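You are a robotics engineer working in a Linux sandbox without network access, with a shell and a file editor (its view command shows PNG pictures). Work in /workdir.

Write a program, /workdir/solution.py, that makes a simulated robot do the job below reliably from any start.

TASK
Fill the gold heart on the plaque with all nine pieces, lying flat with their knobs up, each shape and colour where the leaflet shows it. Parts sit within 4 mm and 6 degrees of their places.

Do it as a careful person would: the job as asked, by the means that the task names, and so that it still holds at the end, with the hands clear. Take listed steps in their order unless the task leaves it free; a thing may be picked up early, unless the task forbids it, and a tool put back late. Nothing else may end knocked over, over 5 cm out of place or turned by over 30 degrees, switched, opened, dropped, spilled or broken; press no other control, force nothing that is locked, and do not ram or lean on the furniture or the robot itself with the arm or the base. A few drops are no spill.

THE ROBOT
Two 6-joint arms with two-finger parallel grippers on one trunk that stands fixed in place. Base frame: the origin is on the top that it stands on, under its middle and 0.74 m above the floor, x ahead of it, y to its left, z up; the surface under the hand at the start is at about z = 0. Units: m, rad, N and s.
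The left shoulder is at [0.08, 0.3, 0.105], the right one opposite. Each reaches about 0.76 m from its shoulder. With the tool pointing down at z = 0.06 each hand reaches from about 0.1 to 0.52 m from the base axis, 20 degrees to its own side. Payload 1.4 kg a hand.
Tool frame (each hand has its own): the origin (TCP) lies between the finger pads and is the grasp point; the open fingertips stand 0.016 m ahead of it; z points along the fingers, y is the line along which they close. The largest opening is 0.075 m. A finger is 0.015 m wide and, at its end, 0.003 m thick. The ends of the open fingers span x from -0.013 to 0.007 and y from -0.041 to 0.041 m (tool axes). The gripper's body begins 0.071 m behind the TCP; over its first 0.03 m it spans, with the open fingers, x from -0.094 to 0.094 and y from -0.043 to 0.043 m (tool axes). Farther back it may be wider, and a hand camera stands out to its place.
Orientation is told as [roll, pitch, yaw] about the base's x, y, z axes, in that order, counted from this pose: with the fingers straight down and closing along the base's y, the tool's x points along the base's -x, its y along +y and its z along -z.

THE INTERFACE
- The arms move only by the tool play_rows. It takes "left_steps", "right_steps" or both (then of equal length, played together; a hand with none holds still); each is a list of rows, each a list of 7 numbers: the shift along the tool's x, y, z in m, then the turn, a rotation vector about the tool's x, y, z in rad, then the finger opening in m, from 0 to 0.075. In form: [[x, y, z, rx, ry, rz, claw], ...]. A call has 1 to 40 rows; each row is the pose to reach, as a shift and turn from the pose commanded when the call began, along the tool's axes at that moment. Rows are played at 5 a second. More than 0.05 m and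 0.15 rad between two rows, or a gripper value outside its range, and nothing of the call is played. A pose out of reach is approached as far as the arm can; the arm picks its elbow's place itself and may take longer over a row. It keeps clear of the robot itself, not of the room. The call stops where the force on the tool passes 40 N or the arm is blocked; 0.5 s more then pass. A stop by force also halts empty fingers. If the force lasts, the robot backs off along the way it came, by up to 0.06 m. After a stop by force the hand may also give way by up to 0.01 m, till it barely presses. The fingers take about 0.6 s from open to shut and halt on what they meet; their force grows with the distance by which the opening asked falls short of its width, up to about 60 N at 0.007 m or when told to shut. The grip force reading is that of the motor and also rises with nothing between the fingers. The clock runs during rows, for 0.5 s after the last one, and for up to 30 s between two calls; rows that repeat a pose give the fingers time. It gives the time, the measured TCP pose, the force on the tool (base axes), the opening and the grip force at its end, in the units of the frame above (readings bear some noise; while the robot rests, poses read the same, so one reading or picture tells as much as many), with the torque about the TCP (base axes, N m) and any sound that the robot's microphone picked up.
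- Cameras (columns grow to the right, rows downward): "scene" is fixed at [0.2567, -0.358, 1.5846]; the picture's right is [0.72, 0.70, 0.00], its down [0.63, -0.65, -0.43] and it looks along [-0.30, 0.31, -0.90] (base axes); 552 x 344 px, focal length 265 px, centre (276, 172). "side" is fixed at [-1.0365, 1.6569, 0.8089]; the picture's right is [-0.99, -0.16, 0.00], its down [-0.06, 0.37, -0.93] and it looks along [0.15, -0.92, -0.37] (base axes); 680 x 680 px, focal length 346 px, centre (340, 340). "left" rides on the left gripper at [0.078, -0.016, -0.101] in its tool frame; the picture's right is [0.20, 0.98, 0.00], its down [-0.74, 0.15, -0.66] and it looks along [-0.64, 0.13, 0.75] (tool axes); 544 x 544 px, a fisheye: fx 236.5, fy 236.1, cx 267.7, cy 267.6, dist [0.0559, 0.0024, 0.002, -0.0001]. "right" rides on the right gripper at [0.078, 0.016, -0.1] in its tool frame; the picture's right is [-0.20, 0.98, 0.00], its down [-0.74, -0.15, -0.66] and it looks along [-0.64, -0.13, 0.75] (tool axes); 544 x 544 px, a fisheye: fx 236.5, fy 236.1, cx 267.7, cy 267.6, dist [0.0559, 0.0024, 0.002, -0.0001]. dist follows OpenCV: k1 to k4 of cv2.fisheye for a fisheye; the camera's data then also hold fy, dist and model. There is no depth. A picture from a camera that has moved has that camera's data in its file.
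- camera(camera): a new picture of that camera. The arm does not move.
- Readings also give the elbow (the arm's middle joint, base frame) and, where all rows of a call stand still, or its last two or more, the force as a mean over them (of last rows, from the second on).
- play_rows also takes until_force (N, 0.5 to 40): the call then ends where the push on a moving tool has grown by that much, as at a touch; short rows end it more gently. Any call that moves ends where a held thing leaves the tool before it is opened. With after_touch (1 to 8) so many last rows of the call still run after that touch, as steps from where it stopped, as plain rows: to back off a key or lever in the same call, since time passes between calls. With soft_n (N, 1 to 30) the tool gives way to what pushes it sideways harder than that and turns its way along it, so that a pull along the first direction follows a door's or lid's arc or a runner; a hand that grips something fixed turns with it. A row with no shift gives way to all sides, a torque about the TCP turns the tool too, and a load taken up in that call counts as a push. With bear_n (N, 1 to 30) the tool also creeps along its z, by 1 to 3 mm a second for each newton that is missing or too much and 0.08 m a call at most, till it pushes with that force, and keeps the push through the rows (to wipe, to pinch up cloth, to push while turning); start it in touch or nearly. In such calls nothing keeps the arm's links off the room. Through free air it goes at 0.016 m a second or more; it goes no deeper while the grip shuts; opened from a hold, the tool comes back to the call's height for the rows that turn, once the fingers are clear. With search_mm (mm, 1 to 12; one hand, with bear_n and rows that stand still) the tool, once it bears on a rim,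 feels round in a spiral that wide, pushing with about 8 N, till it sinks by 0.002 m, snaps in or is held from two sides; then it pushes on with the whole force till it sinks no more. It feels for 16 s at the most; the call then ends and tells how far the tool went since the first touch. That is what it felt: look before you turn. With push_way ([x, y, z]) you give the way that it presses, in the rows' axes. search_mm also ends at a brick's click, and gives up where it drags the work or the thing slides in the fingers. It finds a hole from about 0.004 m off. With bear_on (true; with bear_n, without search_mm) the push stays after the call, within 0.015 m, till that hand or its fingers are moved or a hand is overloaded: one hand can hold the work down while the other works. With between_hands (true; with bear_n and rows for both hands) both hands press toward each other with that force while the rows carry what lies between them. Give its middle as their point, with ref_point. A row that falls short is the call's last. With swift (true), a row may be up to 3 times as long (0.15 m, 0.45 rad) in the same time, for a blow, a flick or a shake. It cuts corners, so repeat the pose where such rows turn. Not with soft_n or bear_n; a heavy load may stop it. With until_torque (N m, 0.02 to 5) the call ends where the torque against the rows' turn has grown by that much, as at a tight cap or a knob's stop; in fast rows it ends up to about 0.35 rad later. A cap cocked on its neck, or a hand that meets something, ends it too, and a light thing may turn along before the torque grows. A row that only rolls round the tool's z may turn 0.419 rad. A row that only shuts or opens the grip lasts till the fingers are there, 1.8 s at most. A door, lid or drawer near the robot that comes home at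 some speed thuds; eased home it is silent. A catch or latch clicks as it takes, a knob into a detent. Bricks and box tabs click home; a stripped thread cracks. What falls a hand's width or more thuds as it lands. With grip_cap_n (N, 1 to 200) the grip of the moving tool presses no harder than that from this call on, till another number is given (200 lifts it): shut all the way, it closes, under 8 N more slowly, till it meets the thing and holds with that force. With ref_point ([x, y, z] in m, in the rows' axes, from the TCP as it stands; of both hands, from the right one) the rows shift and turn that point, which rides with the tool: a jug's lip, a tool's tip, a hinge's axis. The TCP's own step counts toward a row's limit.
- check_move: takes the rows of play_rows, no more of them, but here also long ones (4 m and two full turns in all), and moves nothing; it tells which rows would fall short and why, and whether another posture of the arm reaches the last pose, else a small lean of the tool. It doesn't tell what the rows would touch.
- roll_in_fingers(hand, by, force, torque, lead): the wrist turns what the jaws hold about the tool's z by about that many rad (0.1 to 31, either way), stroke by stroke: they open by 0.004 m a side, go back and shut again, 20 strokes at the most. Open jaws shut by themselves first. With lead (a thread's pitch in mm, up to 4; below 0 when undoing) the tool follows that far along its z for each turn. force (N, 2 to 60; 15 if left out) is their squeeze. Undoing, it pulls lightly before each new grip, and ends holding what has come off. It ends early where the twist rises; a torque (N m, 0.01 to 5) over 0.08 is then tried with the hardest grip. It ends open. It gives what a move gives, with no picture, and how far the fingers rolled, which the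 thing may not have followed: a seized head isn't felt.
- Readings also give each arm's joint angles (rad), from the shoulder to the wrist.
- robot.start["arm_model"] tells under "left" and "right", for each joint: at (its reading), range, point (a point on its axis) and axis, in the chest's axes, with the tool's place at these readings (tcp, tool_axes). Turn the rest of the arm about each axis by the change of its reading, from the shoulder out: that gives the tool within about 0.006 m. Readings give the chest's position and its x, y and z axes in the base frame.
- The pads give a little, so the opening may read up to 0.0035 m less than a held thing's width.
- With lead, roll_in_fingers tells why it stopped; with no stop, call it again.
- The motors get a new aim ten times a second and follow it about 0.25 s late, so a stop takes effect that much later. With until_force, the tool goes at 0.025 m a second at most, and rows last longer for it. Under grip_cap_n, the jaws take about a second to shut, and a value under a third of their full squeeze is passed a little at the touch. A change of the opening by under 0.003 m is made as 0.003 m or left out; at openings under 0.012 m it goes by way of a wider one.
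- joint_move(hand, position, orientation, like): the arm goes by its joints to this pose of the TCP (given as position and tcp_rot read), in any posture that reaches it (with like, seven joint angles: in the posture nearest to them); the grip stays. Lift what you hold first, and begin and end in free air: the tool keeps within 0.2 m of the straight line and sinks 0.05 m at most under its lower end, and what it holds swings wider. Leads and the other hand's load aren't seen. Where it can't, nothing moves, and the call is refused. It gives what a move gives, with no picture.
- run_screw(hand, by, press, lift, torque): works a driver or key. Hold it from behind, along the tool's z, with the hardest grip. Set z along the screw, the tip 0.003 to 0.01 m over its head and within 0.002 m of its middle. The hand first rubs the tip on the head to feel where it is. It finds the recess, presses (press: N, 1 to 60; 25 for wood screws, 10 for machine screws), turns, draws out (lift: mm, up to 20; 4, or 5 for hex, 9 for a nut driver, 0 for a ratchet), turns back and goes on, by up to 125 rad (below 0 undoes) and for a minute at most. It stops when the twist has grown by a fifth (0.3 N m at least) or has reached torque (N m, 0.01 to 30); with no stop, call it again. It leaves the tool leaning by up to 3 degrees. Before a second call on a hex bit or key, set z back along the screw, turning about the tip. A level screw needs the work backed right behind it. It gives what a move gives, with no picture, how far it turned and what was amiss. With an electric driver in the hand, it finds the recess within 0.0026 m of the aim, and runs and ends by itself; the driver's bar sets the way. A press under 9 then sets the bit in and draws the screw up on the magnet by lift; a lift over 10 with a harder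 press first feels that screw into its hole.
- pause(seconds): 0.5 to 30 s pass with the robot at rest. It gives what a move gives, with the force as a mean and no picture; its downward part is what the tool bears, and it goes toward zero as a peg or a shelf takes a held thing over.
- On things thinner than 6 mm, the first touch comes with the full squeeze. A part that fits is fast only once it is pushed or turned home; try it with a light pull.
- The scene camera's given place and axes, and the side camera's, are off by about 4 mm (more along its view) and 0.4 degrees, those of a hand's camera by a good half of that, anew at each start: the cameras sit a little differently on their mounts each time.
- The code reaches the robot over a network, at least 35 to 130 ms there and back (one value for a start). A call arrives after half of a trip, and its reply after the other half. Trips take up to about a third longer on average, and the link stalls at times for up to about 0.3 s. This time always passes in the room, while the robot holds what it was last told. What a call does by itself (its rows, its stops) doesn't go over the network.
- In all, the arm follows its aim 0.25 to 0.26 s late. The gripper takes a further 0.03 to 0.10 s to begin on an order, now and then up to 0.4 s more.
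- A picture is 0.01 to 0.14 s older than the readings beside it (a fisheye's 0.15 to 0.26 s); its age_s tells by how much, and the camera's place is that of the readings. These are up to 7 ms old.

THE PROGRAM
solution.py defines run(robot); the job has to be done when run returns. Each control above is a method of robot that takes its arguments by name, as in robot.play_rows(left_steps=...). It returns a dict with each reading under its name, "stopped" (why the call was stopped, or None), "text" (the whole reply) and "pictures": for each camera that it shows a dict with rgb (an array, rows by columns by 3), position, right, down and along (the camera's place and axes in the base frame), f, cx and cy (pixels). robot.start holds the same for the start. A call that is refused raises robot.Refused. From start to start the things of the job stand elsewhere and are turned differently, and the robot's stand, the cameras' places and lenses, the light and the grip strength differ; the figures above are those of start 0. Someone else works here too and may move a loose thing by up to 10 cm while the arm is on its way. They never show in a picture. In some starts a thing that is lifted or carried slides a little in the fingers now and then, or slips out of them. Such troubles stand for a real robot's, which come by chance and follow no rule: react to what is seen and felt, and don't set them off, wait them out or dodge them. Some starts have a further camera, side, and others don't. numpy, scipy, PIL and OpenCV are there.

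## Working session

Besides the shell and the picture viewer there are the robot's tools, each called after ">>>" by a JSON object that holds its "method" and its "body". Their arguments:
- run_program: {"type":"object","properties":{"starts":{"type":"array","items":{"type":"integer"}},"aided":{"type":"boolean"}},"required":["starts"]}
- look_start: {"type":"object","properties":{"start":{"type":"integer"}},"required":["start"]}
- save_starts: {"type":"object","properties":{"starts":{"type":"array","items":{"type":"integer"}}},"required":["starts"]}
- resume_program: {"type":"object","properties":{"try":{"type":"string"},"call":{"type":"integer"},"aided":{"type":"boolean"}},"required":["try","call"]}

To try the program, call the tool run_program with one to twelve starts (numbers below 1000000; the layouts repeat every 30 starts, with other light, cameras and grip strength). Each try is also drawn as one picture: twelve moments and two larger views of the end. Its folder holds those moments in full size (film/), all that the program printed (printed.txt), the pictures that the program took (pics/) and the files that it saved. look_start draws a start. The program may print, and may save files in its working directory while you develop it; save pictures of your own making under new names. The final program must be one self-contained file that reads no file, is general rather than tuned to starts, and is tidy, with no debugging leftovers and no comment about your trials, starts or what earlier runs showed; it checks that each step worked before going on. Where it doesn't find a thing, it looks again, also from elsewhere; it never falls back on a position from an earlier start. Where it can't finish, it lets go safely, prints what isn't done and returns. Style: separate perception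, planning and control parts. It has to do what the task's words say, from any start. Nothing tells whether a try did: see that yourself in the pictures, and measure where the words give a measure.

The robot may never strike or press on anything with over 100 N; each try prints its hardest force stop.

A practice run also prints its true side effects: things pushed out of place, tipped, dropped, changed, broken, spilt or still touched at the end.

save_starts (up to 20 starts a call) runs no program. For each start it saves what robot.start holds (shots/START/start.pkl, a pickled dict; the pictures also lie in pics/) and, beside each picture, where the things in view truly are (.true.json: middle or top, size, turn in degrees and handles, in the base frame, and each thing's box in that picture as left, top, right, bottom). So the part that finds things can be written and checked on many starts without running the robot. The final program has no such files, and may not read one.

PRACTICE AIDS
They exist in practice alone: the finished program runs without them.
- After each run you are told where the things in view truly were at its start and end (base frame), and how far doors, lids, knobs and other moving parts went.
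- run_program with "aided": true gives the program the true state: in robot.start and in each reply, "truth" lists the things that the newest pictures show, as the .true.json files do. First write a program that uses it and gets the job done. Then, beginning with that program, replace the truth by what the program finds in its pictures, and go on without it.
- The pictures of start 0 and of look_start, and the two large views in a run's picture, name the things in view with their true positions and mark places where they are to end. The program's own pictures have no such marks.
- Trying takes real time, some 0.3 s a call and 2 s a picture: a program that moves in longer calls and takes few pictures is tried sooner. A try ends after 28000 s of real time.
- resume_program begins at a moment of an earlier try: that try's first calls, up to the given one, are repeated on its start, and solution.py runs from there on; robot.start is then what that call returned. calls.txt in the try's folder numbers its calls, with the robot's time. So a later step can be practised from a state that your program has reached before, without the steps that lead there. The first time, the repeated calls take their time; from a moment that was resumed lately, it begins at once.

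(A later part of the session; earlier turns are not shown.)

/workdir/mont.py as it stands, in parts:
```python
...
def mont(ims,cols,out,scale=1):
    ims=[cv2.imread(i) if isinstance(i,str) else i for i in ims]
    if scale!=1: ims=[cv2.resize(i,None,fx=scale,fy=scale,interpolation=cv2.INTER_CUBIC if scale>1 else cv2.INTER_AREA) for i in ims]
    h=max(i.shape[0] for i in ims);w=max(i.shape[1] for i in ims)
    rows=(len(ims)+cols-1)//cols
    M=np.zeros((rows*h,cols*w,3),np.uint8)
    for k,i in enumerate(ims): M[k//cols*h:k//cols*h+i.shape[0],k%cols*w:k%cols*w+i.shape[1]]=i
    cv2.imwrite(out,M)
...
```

View /workdir/v/a.png

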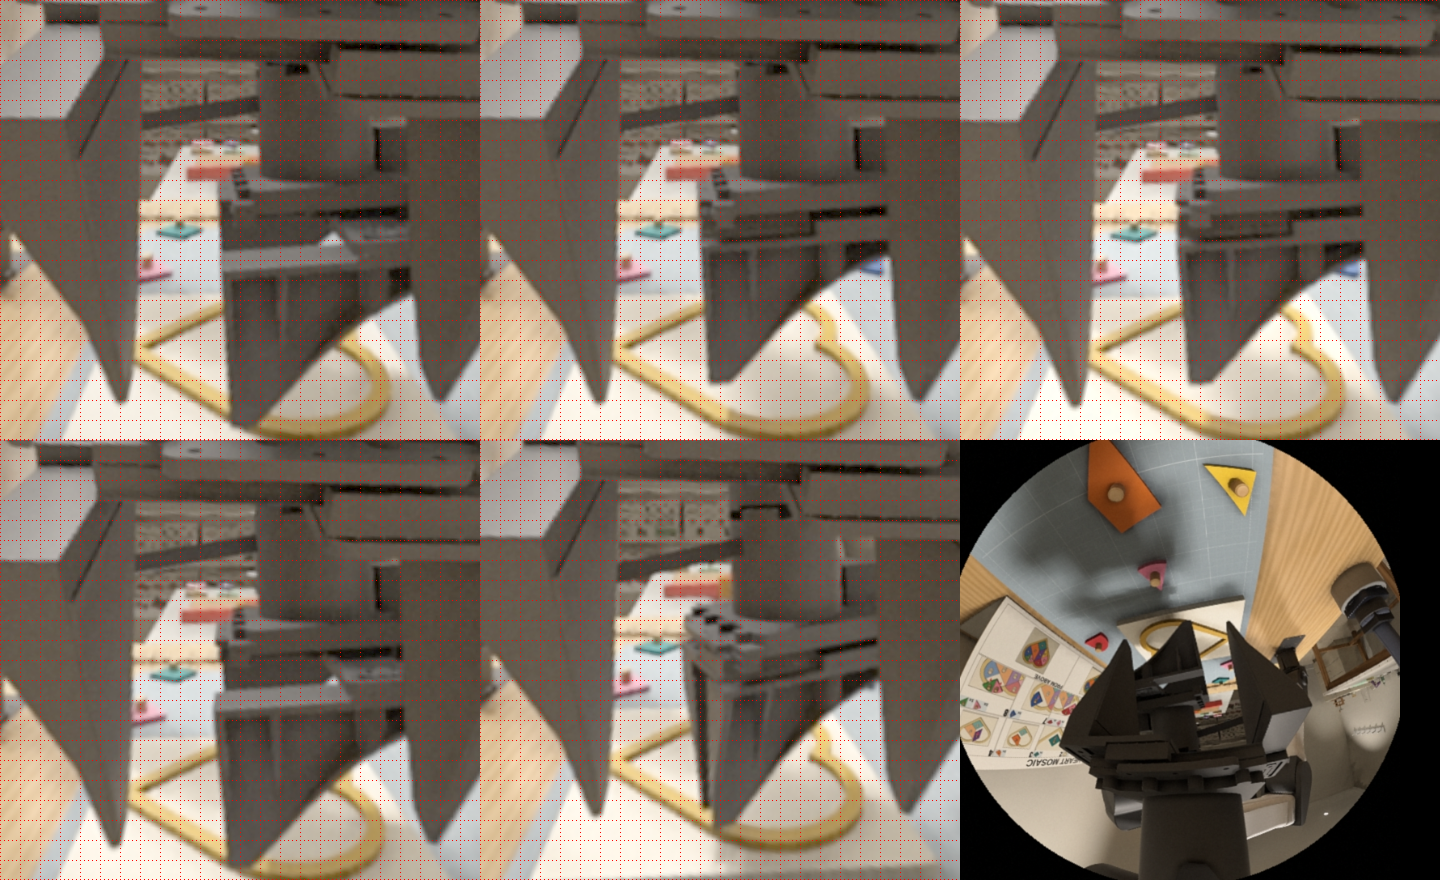

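```bash
cd /workdir && ls -la && cat kin.py armdev.py && cat vis0.py
```

```text
total 584
drwxr-xr-x  7 agent agent  4096 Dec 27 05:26 .
drwxr-xr-x 22 root  root   4096 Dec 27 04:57 ..
-rw-r--r--  1 agent agent   276 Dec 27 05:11 an.py
-rw-r--r--  1 agent agent 90550 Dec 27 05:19 an2.pkl
-rw-r--r--  1 agent agent  1477 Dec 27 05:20 an2.py
-rw-r--r--  1 agent agent   452 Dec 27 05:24 an3.py
-rw-r--r--  1 agent agent   853 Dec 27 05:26 an4.py
-rw-r--r--  1 agent agent  1698 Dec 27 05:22 armdev.py
-rw-r--r--  1 agent agent  1049 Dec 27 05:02 base.py
-rw-r--r--  1 agent agent   711 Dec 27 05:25 body.py
-rw-r--r--  1 agent agent 97168 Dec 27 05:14 cal1.pkl
-rw-r--r--  1 agent agent  2359 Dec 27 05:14 cal1.py
-rw-r--r--  1 agent agent 97168 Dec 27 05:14 cal1_14.pkl
-rw-r--r--  1 agent agent 99922 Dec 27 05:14 cal1_24.pkl
-rw-r--r--  1 agent agent 94800 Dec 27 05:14 cal1_28.pkl
-rw-r--r--  1 agent agent  1039 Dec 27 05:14 cal2.py
-rw-r--r--  1 agent agent  3248 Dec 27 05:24 cal3.py
-rw-r--r--  1 agent agent  1072 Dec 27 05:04 chk.py
-rw-r--r--  1 agent agent  2612 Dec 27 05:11 col.py
-rw-r--r--  1 agent agent  1622 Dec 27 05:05 kin.py
-rw-r--r--  1 agent agent   615 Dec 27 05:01 mont.py
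drwxr-xr-x  2 agent agent  4096 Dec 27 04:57 pics
-rw-r--r--  1 agent agent  1087 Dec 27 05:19 plot.py
-rw-r--r--  1 agent agent   900 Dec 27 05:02 rect.py
drwxr-xr-x 13 agent agent  4096 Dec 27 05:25 runs
drwxr-xr-x 32 agent agent  4096 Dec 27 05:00 shots
-rw-r--r--  1 agent agent  4031 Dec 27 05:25 solution.py
drwxr-xr-x  3 agent agent  4096 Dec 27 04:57 start0
drwxr-xr-x  2 agent agent  4096 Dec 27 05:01 v
-rw-r--r--  1 agent agent  6092 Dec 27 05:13 vis0.py
import numpy as np
from scipy.spatial.transform import Rotation as Rot
R0=np.diag([-1.,1,-1])
def rot_of(rpy): return Rot.from_euler('xyz',rpy).as_matrix()@R0
def rpy_of(R): return Rot.from_matrix(R@R0.T).as_euler('xyz')
def expm(v):
    th=np.linalg.norm(v)
    K=np.array([[0,-v[2],v[1]],[v[2],0,-v[0]],[-v[1],v[0],0]])
    if th<1e-9: return np.eye(3)+K
    return np.eye(3)+np.sin(th)/th*K+(1-np.cos(th))/th**2*K@K
def logm(R): return Rot.from_matrix(R).as_rotvec()
IDX=[0,1,3,4,5,6]
class Kin:
    def __init__(s,start,side):
        m=start['arm_model'][side];c=np.array(start['chest position'])
        s.q0=np.array(m['at'])[IDX];s.lim=np.array(m['range'])[IDX]
        s.pt=np.array(m['point'])[IDX]+c;s.ax=np.array(m['axis'])[IDX];s.ax/=np.linalg.norm(s.ax,axis=1)[:,None]
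        s.p0=np.array(m['tcp'])+c;s.R0=Rot.from_matrix(np.array(m['tool_axes']).T).as_matrix()
    def fk(s,q,jac=False):
        R=np.eye(3);t=np.zeros(3);A=[];P=[]
        for i in range(6):
            A.append(R@s.ax[i]);P.append(R@s.pt[i]+t)
            E=expm(s.ax[i]*(q[i]-s.q0[i]))
            t=t+R@(s.pt[i]-E@s.pt[i]);R=R@E
        p=R@s.p0+t;Rt=R@s.R0
        if not jac: return p,Rt
        A=np.array(A);J=np.vstack([np.cross(A,p-np.array(P)).T,A.T])
        return p,Rt,J
    def ik(s,p,R,q=None):
        q=s.q0.copy() if q is None else np.array(q,float)
        for _ in range(60):
            pp,RR,J=s.fk(q,True)
            e=np.r_[p-pp,logm(R@RR.T)]
            if np.abs(e).max()<1e-6: return q
            d=np.linalg.solve(J.T@J+1e-7*np.eye(6),J.T@e)
            q=q+d*min(1,0.4/np.abs(d).max())
        return None
import pickle,time
class Arm:
    def __init__(s,robot,side):
        s.robot=robot;s.side=side;s.r=robot.start;s.k=Kin(robot.start,side)
        s.p,s.R=s.meas();s.w=0.075;s.log=[];s.qc=s.k.q0.copy()
        s.base=s.k.pt[0]
    def meas(s): return np.array(s.r[s.side+'_position']),rot_of(s.r[s.side+'_tcp_rot'])
    def ok(s,p,R):
        q=s.k.ik(p,R,s.qc)
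        if q is None: q=s.k.ik(p,R)
        if q is None or (q<s.k.lim[:,0]+0.04).any() or (q>s.k.lim[:,1]-0.04).any() or q[2]<0.3: return None
        return q
    def goq(s,q,w=None,hold=1):
        w=s.w if w is None else w
        n=1
        while True:
            P=[s.k.fk(s.qc+(q-s.qc)*k/n) for k in range(n+1)]
            if all(np.linalg.norm(a[0]-b[0])<0.04 and np.linalg.norm(logm(a[1].T@b[1]))<0.13 for a,b in zip(P,P[1:])): break
            n+=1
        P=P[1:]+[P[-1]]*hold
        rows=[[*map(float,s.R.T@(p-s.p)),*map(float,logm(s.R.T@R)),w] for p,R in P]
        s.r=s.robot.play_rows(**{s.side+'_steps':rows})
        s.p,s.R=P[-1];s.w=w;s.qc=q
        s.log.append((q,{k:v for k,v in s.r.items() if k not in('truth','pictures','text')}))
        for k,v in s.r.items():
            if 'reach' in k or (k=='stopped' and v): print(k,v)
    def look(s,tag):
        c=s.robot.camera(camera=s.side)
        return dict(pic=c['pictures'][s.side],truth=c.get('truth'),r=s.log[-1][1],side=s.side,tag=tag,qc=s.qc,w=s.w)
def playq(s,Q):
    P=[s.k.fk(q) for q in Q]
    rows=[[*map(float,s.R.T@(p-s.p)),*map(float,logm(s.R.T@R)),s.w] for p,R in P]
    s.r=s.robot.play_rows(**{s.side+'_steps':rows})
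    s.p,s.R=P[-1];s.qc=Q[-1]
    s.log.append((Q[-1],{k:v for k,v in s.r.items() if k not in('truth','pictures','text')}))
import numpy as np,cv2
from kin import *
CH={'mat':(0,0),'white':(0.11,-0.12),'gold':(0.29,-0.88),'wood':(0.28,-0.40),'green':(-0.47,-0.65),'red':(1.17,-0.02),'pink':(0.54,0.10),
'orange':(0.63,-0.83),'purple':(0.46,0.58),'teal':(-0.73,-0.03),'blue':(-0.32,0.45),'yellow':(0.17,-1.12),'knob':(0.33,-0.52)}
def T_(R,p):
    T=np.eye(4);T[:3,:3]=R;T[:3,3]=p;return T
def inv(T): return T_(T[:3,:3].T,-T[:3,:3].T@T[:3,3])
def app(T,P): return P@T[:3,:3].T+T[:3,3]
def twist(x): return T_(expm(x[3:]),x[:3])
def untwist(T): return np.r_[T[:3,3],logm(T[:3,:3])]
def planar(x,y,z,a): return T_(expm(np.array([0,0,a])),[x,y,z])
def chroma(px):
    l=np.log(np.maximum(px,1e-2));return np.stack([l[...,0]-l[...,1],l[...,2]-l[...,1]],-1)
def mat_colour(pic):
    px=pic['rgb'][30:230,130:420].reshape(-1,3).astype(np.float32);c=chroma(px)
    k=(np.abs(c[:,0]+0.05)<0.2)&(np.abs(c[:,1]-0.02)<0.2)&(px.max(1)<250)&(px.min(1)>80)
    px,c=px[k],c[k];b=c[:,1]-c[:,0]
    return np.median(px[b>np.percentile(b,90)-0.1],0)
class View:
    def __init__(s,pic,mat):
        s.raw=pic['rgb'];s.img=(pic['rgb']/mat).astype(np.float32)
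        s.f=np.array([pic['f'],pic['fy']]);s.c=np.array([pic['cx'],pic['cy']]);s.k=np.array(pic['dist'])
        s.T=T_(Rot.from_matrix(np.array([pic['right'],pic['down'],pic['along']]).T).as_matrix(),pic['position'])
        sm=cv2.GaussianBlur(s.img,(0,0),1.0);s.ch=chroma(sm)
        dark=(sm.max(2)<0.5)&(np.linalg.norm(s.ch-[0.15,-0.15],axis=2)<0.25)|(sm.max(2)<0.08)
        dark=cv2.morphologyEx(dark.astype(np.uint8),cv2.MORPH_OPEN,np.ones((4,4),np.uint8))
        n,lab=cv2.connectedComponents(dark)
        keep={lab[500,260],lab[2,2],lab[2,-3],lab[-3,2],lab[-3,-3]}-{0}
        s.block=cv2.dilate(np.isin(lab,list(keep)).astype(np.uint8),np.ones((7,7),np.uint8))
    def proj(s,q):
        r=np.hypot(q[...,0],q[...,1]);th=np.arctan2(r,q[...,2]);k=s.k;t2=th*th
        d=th*(1+t2*(k[0]+t2*(k[1]+t2*(k[2]+t2*k[3]))))/np.maximum(r,1e-9)
        return q[...,:2]*d[...,None]*s.f+s.c
    def rays(s,uv):
        m=(uv-s.c)/s.f;d=np.linalg.norm(m,axis=-1);th=d.copy();k=s.k
        for _ in range(8):
            t2=th*th;th=d/(1+t2*(k[0]+t2*(k[1]+t2*(k[2]+t2*k[3]))))
        return np.concatenate([m*(np.sin(th)/np.maximum(d,1e-9))[...,None],np.cos(th)[...,None]],-1)
    def at(s,im,uv,**kw):
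        uv=uv.astype(np.float32);return cv2.remap(im,uv[...,0],uv[...,1],cv2.INTER_LINEAR,**kw)
def seg(a,b,n):
    a,b=np.array(a),np.array(b);t=np.linspace(0,1,n+2)[1:-1,None];d=(b-a)/np.linalg.norm(b-a)
    return a+t*(b-a),np.tile([d[1],-d[0]],(n,1))
def arc(c,r,a0,a1,n):
    t=np.linspace(a0,a1,n+2)[1:-1];N=np.c_[np.cos(t),np.sin(t)];return np.array(c)+r*N,N
def cat(L): return tuple(np.concatenate(x) for x in zip(*L))
def heart(a,y0,o):
    d=a/2**.5;r=a+o;tip=(0,y0-o*2**.5);e=(d+r/2**.5,y0+3*d-r/2**.5);c=np.arccos(-d/r)
    return cat([seg(tip,e,36),arc((d,y0+3*d),r,-np.pi/4,c,50),arc((-d,y0+3*d),r,np.pi-c,1.25*np.pi,50),seg((-e[0],e[1]),tip,36)])
def edges(PN,z,drop,col,flip=False):
    P,N=PN;n=len(P)
    return np.c_[P,np.full(n,z)],np.c_[N,np.zeros(n)]*(-1 if flip else 1),np.full(n,drop),np.tile(CH[col],(n,1))
def plaque_model(a=0.05,y0=-0.078,oi=0.0,oo=0.010,h=0.006,half=0.105):
    sq=cat([seg(p,q,30) for p,q in zip(np.array([(-1,-1),(1,-1),(1,1),(-1,1)])*half,np.array([(1,-1),(1,1),(-1,1),(-1,-1)])*half)])
    return cat([edges(heart(a,y0,oi),h,h,'gold',True),edges(heart(a,y0,oo),h,h,'gold'),edges(sq,0,0.02-h,'white')])
def measure(v,T,M,rng,block=None):
    P,N,drop,col=M
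    tan=np.cross([0,0,1.],N) if P.shape==N.shape else None
    uv=v.proj(app(T,P));t=v.proj(app(T,P+1e-4*tan))-uv;t/=np.linalg.norm(t,axis=1)[:,None]
    n=np.c_[t[:,1],-t[:,0]];n*=np.sign(((v.proj(app(T,P+1e-4*N))-uv)*n).sum(1))[:,None]
    side=((v.proj(app(T,P-drop[:,None]*[0,0,1]))-uv)*n).sum(1)
    return search(v,uv,n,t,side,col,rng,block)
def search(v,uv,n,t,side,col,rng,block=None):
    S=np.arange(-rng-3,rng+3.01,0.5)
    G=uv[:,None]+S[None,:,None]*n[:,None]
    I=sum(v.at(v.img,G+k*t[:,None]) for k in(-1.2,0,1.2))/3
    bl=v.at(v.block if block is None else block,G,borderValue=1,borderMode=cv2.BORDER_CONSTANT)>0
    D=I[:,8:-4]-I[:,4:-8]+0.5*(I[:,9:-3]-I[:,3:-9])
    D=I[:,7:-5]-I[:,5:-7]+0.7*(I[:,8:-4]-I[:,4:-8])
    inner=I[:,1:-11];outer=I[:,10:-2]
    g=np.linalg.norm(D,axis=2)
    m=np.exp(-0.5*(np.linalg.norm(chroma(inner)-col[:,None],axis=2)/0.17)**2)
    pol=np.where(side[:,None]>1.5,D.sum(2)<0,True)
    peak=np.zeros_like(g,bool);peak[:,1:-1]=(g[:,1:-1]>=g[:,:-2])&(g[:,1:-1]>g[:,2:])
    s=S[6:-6]
    rel=g/(np.linalg.norm(inner,axis=2)+0.3)
    sc=np.minimum(rel,0.25)*m*pol*peak*~bl[:,6:-6]*~bl[:,1:-11]*(rel>0.05)*np.exp(-0.5*(s/rng)**2)
    j=np.clip(sc.argmax(1),1,len(s)-2);i=np.arange(len(j))
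    a,b,c=g[i,j-1],g[i,j],g[i,j+1]
    off=s[j]+0.25*(a-c)/np.minimum(a-2*b+c,-1e-6)
    ok=sc[i,j]>0.015
    w=ok*np.where((side>0.2)&(side<2.5),0.3,1.0)
    off=np.where(ok,off,0)
    return dict(uv=uv+off[:,None]*n,n=n,w=w,off=off,side=side,vis=~bl[:,len(S)//2])
def fit(v,T,M,sched,sig=None,block=None,T0=None):
    T0=T if T0 is None else T0
    W=np.zeros(6) if sig is None else 1/np.array(sig)**2
    for rng in sched:
        m=measure(v,T,M,rng,block);P=M[0]
        for it in range(4):
            f=lambda T:((v.proj(app(T,P))-m['uv'])*m['n']).sum(1)
            r=f(T);J=np.stack([(f(T@twist(e*1e-5))-r)/1e-5 for e in np.eye(6)],1)
            c=max(0.5,rng/(3+it))
            w=m['w']/(1+(r/c)**2)**2/c**2
            dx=-np.linalg.solve(J.T@(J*w[:,None])+np.diag(W+1e-3),J.T@(w*r)+W*untwist(inv(T0)@T))
            T=T@twist(dx)
    m['r']=f(T);m['q']=((np.abs(m['r'])<1)&(m['w']>0)).sum()/max(m['vis'].sum(),1)
    return T,m
def draw(v,T,M,m,sc=2,im=None):
    if im is None: im=cv2.resize(v.raw[...,::-1],None,fx=sc,fy=sc,interpolation=cv2.INTER_CUBIC)
    uv=v.proj(app(T,M[0]))
    for p,w,r in zip(uv,m['w'],m['r']):
        q=tuple(np.round(((p+0.5)*sc-0.5)*16).astype(int).tolist())
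        cv2.circle(im,q,16,(0,255,0) if w>0 and abs(r)<1 else (0,0,255) if w>0 else (255,0,0),-1,cv2.LINE_AA,4)
    return im
```

```bash
cd /workdir && cat cal1.py cal3.py mont.py plot.py; cat body.py; ls runs; ls shots/0 shots/0/pics
```

```text
import pickle,sys
from vis0 import *
from mont import mont
from scipy.optimize import least_squares
np.set_printoptions(precision=2,suppress=True,linewidth=200)
def gold_init(v,Tw,M):
    best=None
    Tc=inv(v.T)@Tw
    g=(np.linalg.norm(v.ch-CH['gold'],axis=2)<0.22).astype(np.float32);g=cv2.GaussianBlur(g,(0,0),3)
    mid=np.c_[heart(0.048,-0.075,0.006)[0],np.full(172,0.006)]
    D=np.stack(np.meshgrid(np.arange(-0.03,0.031,0.003),np.arange(-0.03,0.031,0.003)),-1).reshape(-1,1,2)
    for yaw in(-0.08,0,0.08):
      for z in(-0.01,0,0.01):
        T=Tc@planar(0,0,z,yaw)
        sc=v.at(g,v.proj(app(T,mid+np.concatenate([D,0*D[...,:1]],-1)))).mean(1)
        j=sc.argmax()
        if best is None or sc[j]>best[0]: best=(sc[j],T@planar(*D[j,0],0,0))
    return best[1]
if __name__=='__main__':
  par=dict(a=0.048,y0=-0.075,oi=0.0005,oo=0.0115,h=0.007)
  items=[]
  for run in sys.argv[1:]:
    out,log,st=pickle.load(open(run+'/out.pkl','rb'))
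    t=[x for x in st['truth'] if x['name']=='heart plaque'][0]
    Tw=planar(*t['centre'][:2],0.022,np.radians(t['yaw']))
    for o in out:
        if o['tag']!='plaque': continue
        v=View(o['pic'],mat_colour(st['pictures'][o['side']]))
        items.append([v,gold_init(v,Tw,None),Tw,o,run])
  for rnd in range(4):
    M=plaque_model(**par);ms=[]
    for it in items:
        it[1],m=fit(it[0],it[1],M,[14,10,6,4,3] if rnd<2 else [3,2]);ms.append(m)
    pass
    keys=list(par)
    pass
    H=np.zeros((5,5));g=np.zeros(5);rs=[]
    for it,m in zip(items,ms):
        v,T=it[:2]
        f=lambda T,P:((v.proj(app(T,P))-m['uv'])*m['n']).sum(1)
        r=f(T,M[0]);J=np.stack([(f(T@twist(e*1e-5),M[0])-r)/1e-5 for e in np.eye(6)],1)
        K=np.stack([(f(T,plaque_model(**{**par,k:par[k]+1e-5})[0])-r)/1e-5 for k in keys],1)
        w=np.sqrt(m['w']/(1+(r/(2 if rnd<2 else 0.6))**2)**2)[:,None];J=J*w;K=K*w;rr=r*w[:,0]
        K=K-J@np.linalg.lstsq(J,K,rcond=None)[0]
        H+=K.T@K;g+=K.T@rr;rs.append(r[m['w']>0])
    for k,d in zip(keys,-np.linalg.solve(H,g)): par[k]+=d
    print({k:round(x*1000,2) for k,x in par.items()},np.median(np.abs(np.concatenate(rs))))
  mont([draw(items[i][0],items[i][1],M,ms[i])[:700] for i in(0,5,17,20)],2,'v/a.png',0.8)
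  pickle.dump([(it[1],it[2],it[0].T,{k:x for k,x in it[3].items() if k!='pic'},it[4],m['q']) for it,m in zip(items,ms)],open('cal1.pkl','wb'))
import pickle,sys
from vis0 import *
from mont import mont
np.set_printoptions(precision=2,suppress=True,linewidth=200)
A=0.048;D=A/2**.5
def poly(V,e,n=14):
    V=np.array(V,float)*D;L=[]
    for a,b in zip(V,np.roll(V,-1,0)):
        k=int(np.linalg.norm(b-a)/0.0025)
        P,N=seg(a,b,k);L.append((P[1:-1]-e*N[1:-1],N[1:-1]))
    return cat(L)
def sector(c,a0,a1,e):
    c=np.array(c)*D;a0,a1=np.radians([a0,a1]);u=lambda a:np.array([np.cos(a),np.sin(a)])
    L=[seg(c,c+A*u(a0),19),arc(c,A,a0,a1,int(A*(a1-a0)/0.0025)),seg(c+A*u(a1),c,19)]
    return cat([(P[1:-1]-e*N[1:-1],N[1:-1]) for P,N in L])
SH={'teal square':('p',[(0,0),(1,1),(0,2),(-1,1)]),'orange long':('p',[(1,1),(2,2),(0,4),(0,2)]),'purple slanted':('p',[(0,2),(0,4),(-1,3),(-1,1)]),
'yellow triangle':('p',[(-1,1),(-1,3),(-2,2)]),'pink quarter':('s',(-1,3),135,225),'red quarter':('s',(-1,3),45,135),'blue quarter':('s',(1,3),-45,45),'pink wedge':('s',(1,3),90,135),'green wedge':('s',(1,3),45,90)}
def dense(n):
    s=SH[n]
    if s[0]=='p': return np.array(s[1],float)*D
    t=np.radians(np.linspace(s[2],s[3],60));c=np.array(s[1])*D
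    return np.r_[[c],c+A*np.c_[np.cos(t),np.sin(t)]]
def centroid(V):
    W=np.roll(V,-1,0);c=V[:,0]*W[:,1]-V[:,1]*W[:,0];return ((V+W)*c[:,None]).sum(0)/3/c.sum()
def outline(n,e):
    s=SH[n];P,N=poly(s[1],e) if s[0]=='p' else sector(*s[1:],e)
    return P-centroid(dense(n)),N
def seg_init(v,Tw,n):
    col=CH[n.split()[0]];g=(np.linalg.norm(v.ch-col,axis=2)<0.25).astype(np.float32)
    P,N=outline(n,0);Tc=inv(v.T)@Tw;best=None
    Dd=np.stack(np.meshgrid(np.arange(-0.03,0.031,0.0015),np.arange(-0.03,0.031,0.0015),[0]),-1).reshape(-1,1,3)
    for yaw in(-0.08,0,0.08):
        T=Tc@planar(0,0,0,yaw);z=np.full((len(P),1),0.005)
        sc=v.at(g,v.proj(app(T,np.c_[P-0.003*N,z]+Dd))).mean(1)-v.at(g,v.proj(app(T,np.c_[P+0.004*N,z]+Dd))).mean(1)
        j=sc.argmax()
        if best is None or sc[j]>best[0]: best=(sc[j],T@planar(*Dd[j,0],0))
    return best[1]
if __name__=='__main__':
  ims=[];store=[]
  for run in sys.argv[1:]:
    out,log,st=pickle.load(open(run+'/out.pkl','rb'))
    tr={x['name']:x for x in st['truth']}
    for o in out:
        if o['tag']=='plaque': continue
        n=o['tag'][:-6];t=tr[o['tag']];V=dense(n);bb=(V.max(0)+V.min(0))/2
        Tw=planar(*t['centre'][:2],0.009,np.radians(t['yaw']))@planar(*(centroid(V)-bb),0,0)
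        v=View(o['pic'],mat_colour(st['pictures'][o['side']]))
        M=edges(outline(n,0.0003),0.007,0.007,n.split()[0])
        T=seg_init(v,Tw,n)
        T,m=fit(v,T,M,[8,5,3,2],sig=[0.01,0.01,0.01,0.1,0.1,0.1])
        store.append((run,o['side'],n,T,v.raw,m['q']))
        print(run[-2:],n,round(m['q'],2),round(np.median(np.abs(m['r'][m['w']>0])),2),untwist(inv(Tw)@v.T@T)*[1e3,1e3,1e3,57,57,57])
        if len(ims)<24:
            im=draw(v,T,M,m,3)
            for z in(0.007,0.024):
                a=np.linspace(0,6.28,24);uv=v.proj(app(T,np.c_[0.0065*np.cos(a),0.0065*np.sin(a),z+0*a]))
                for p in uv: cv2.circle(im,tuple(np.round(((p+0.5)*3-0.5)*16).astype(int).tolist()),12,(255,255,255),-1,cv2.LINE_AA,4)
            c=np.clip((v.proj(T[:3,3])*3).astype(int),200,1400);ims.append(im[c[1]-200:c[1]+200,c[0]-200:c[0]+200])
  mont(ims[::2],4,'v/a.png')
import cv2,sys,numpy as np
def mont(ims,cols,out,scale=1):
    ims=[cv2.imread(i) if isinstance(i,str) else i for i in ims]
    if scale!=1: ims=[cv2.resize(i,None,fx=scale,fy=scale,interpolation=cv2.INTER_CUBIC if scale>1 else cv2.INTER_AREA) for i in ims]
    h=max(i.shape[0] for i in ims);w=max(i.shape[1] for i in ims)
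    rows=(len(ims)+cols-1)//cols
    M=np.zeros((rows*h,cols*w,3),np.uint8)
    for k,i in enumerate(ims): M[k//cols*h:k//cols*h+i.shape[0],k%cols*w:k%cols*w+i.shape[1]]=i
    cv2.imwrite(out,M)
if __name__=='__main__':
    mont(sys.argv[4:],int(sys.argv[2]),sys.argv[1],float(sys.argv[3]))
import cv2,numpy as np
COL=[(200,0,0),(0,140,0),(0,0,220),(0,150,200),(180,0,180),(150,150,0),(0,0,0)]
def panel(series,title='',w=530,h=330,line=True):
    im=np.full((h,w,3),255,np.uint8)
    X=np.concatenate([s[0] for s in series]);Y=np.concatenate([s[1] for s in series])
    x0,x1,y0,y1=X.min(),X.max()+1e-9,Y.min(),Y.max()+1e-9
    f=lambda x,y:(int(45+(x-x0)/(x1-x0)*(w-55)),int(h-22-(y-y0)/(y1-y0)*(h-45)))
    def ticks(a,b):
        st=10**np.floor(np.log10((b-a)/4));st*=[1,2,2,5,5,5,5,10,10,10][min(9,int((b-a)/4/st)-1)];return np.arange(np.ceil(a/st)*st,b,st)
    for t in ticks(x0,x1): cv2.line(im,f(t,y0),f(t,y1),(225,)*3);cv2.putText(im,f'{t:.4g}',(f(t,y0)[0]-8,h-6),0,0.38,(0,0,0))
    for t in ticks(y0,y1): cv2.line(im,f(x0,t),f(x1,t),(225,)*3);cv2.putText(im,f'{t:.3g}',(2,f(x0,t)[1]+3),0,0.38,(0,0,0))
    for k,(x,y) in enumerate(series):
        P=[f(a,b) for a,b in zip(x,y)]
        if line: cv2.polylines(im,[np.array(P)],False,COL[k%7],1,cv2.LINE_AA)
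        for p in P: cv2.circle(im,p,2,COL[k%7],-1)
    cv2.putText(im,title,(50,14),0,0.5,(0,0,0));return im
def run(robot):
    L=Arm(robot,'left');R=Arm(robot,'right')
    out=[]
    R.goq(R.ok(np.array([0.33,-0.12,0.15]),rot_of([0,-0.5,1.57])),w=0.075)
    for yaw,w in [(0,0.075),(0,0.0125),(-0.8,0.0125),(-1.57,0.0125),(-1.57,0.075),(0.8,0.0125),(1.2,0.0125)]:
        L.goq(L.ok(np.array([0.33,0.0,0.075]),rot_of([0,0,yaw])),w=w,hold=4)
        o=R.look('g');o['other']=L.log[-1][1];o['own']=L.look('g');out.append(o)
    L.goq(L.k.q0)
    for A in (L,R):
        A.goq(A.ok(np.array([0.3,0.3*(1 if A is L else -1),0.1]),rot_of([0,0.1,0])))
        for w in (0.075,0.05,0.03,0.02,0.0125,0.0):
            A.goq(A.qc,w=w,hold=6);out.append(A.look('w'))
    pickle.dump((out,L.log,robot.start),open('out.pkl','wb'))
003_start21
004_start1
005_start24
006_start14
006_start24
006_start28
007_start24
008_start14
008_start24
009_start24
010_start24
shots/0:
pics
start.pkl

shots/0/pics:
000_left.json
000_left.png
000_left.true.json
000_right.json
000_right.png
000_right.true.json
000_scene.json
000_scene.png
000_scene.true.json
000_side.json
000_side.png
000_side.true.json
```

```bash
cd /workdir && python3 mont.py v/a.png 2 1 start0/pics/000_scene.png start0/pics/000_side.png start0/pics/000_left.png start0/pics/000_right.png; python3 - <<'E'
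import pickle,numpy as np
out,log,st=pickle.load(open('runs/010_start24/out.pkl','rb'))
from mont import mont
mont([o['pic']['rgb'][...,::-1] for o in out[7:]],4,'v/b.png',0.8)
import json
print(json.dumps(st['arm_model']['left']))
print(json.dumps(st['arm_model']['right']))
print([k for k in st])
E
```

```text
{"at": [0.00803, 0.43912, 0.0, 1.33291, 1.38265, 1.55701, 0.01222], "range": [[-2.58309, 3.01942], [-1.53589, 2.05949], [0.0, 0.0], [0.03491, 3.05433], [-1.53589, 1.53589], [0.03491, 3.10669], [-2.05949, 2.05949]], "point": [[0.06, 0.3, -0.0409], [0.08, 0.2998, 0.0], [0.08, 0.2998, 0.0], [0.1922, 0.2989, 0.239], [0.4443, 0.2969, 0.2488], [0.4828, 0.2966, 0.1743], [0.4428, 0.2964, 0.1395]], "axis": [[0.0, 0.0, -1.0], [0.0081, 1.0, 0.0], [0.0, 0.0, 0.0], [0.0081, 1.0, 0.0], [0.0081, 1.0, 0.0], [0.9999, -0.0081, -0.013], [0.0131, 0.0138, 0.9998]], "slides": [false, false, false, false, false, false, false], "tcp": [0.3971, 0.2944, 0.0091], "tool_axes": [[-0.9999, -0.0041, 0.0132], [-0.0043, 0.9999, -0.0137], [-0.0131, -0.0138, -0.9998]]}
{"at": [0.00908, 0.45256, 0.0, 1.28456, 1.42384, 1.56015, 0.01431], "range": [[-2.58309, 3.01942], [-1.53589, 2.05949], [0.0, 0.0], [0.03491, 3.05433], [-1.53589, 1.53589], [0.03491, 3.10669], [-2.05949, 2.05949]], "point": [[0.06, -0.3, -0.0409], [0.08, -0.2998, 0.0], [0.08, -0.2998, 0.0], [0.1954, -0.2987, 0.2375], [0.447, -0.2965, 0.2561], [0.485, -0.2961, 0.1813], [0.4448, -0.2961, 0.1468]], "axis": [[0.0, 0.0, 1.0], [-0.0091, 1.0, 0.0], [0.0, 0.0, 0.0], [-0.0091, 1.0, 0.0], [-0.0091, 1.0, 0.0], [-0.9998, -0.0091, 0.0195], [-0.0196, 0.0106, -0.9998]], "slides": [false, false, false, false, false, false, false], "tcp": [0.3983, -0.2945, 0.0167], "tool_axes": [[-0.9998, 0.0052, 0.0197], [0.0054, 0.9999, 0.0104], [-0.0196, 0.0106,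 -0.9998]]}
['stopped', 'text', 'time_s', 'left_position', 'left_tcp_rot', 'left_contact_force', 'left_ft_torque', 'left_gripper_width', 'left_grip_force', 'left_joint angles', 'left_elbow', 'right_position', 'right_tcp_rot', 'right_contact_force', 'right_ft_torque', 'right_gripper_width', 'right_grip_force', 'right_joint angles', 'right_elbow', 'chest position', 'chest axes', 'truth', 'pictures', 'arm_model']
```

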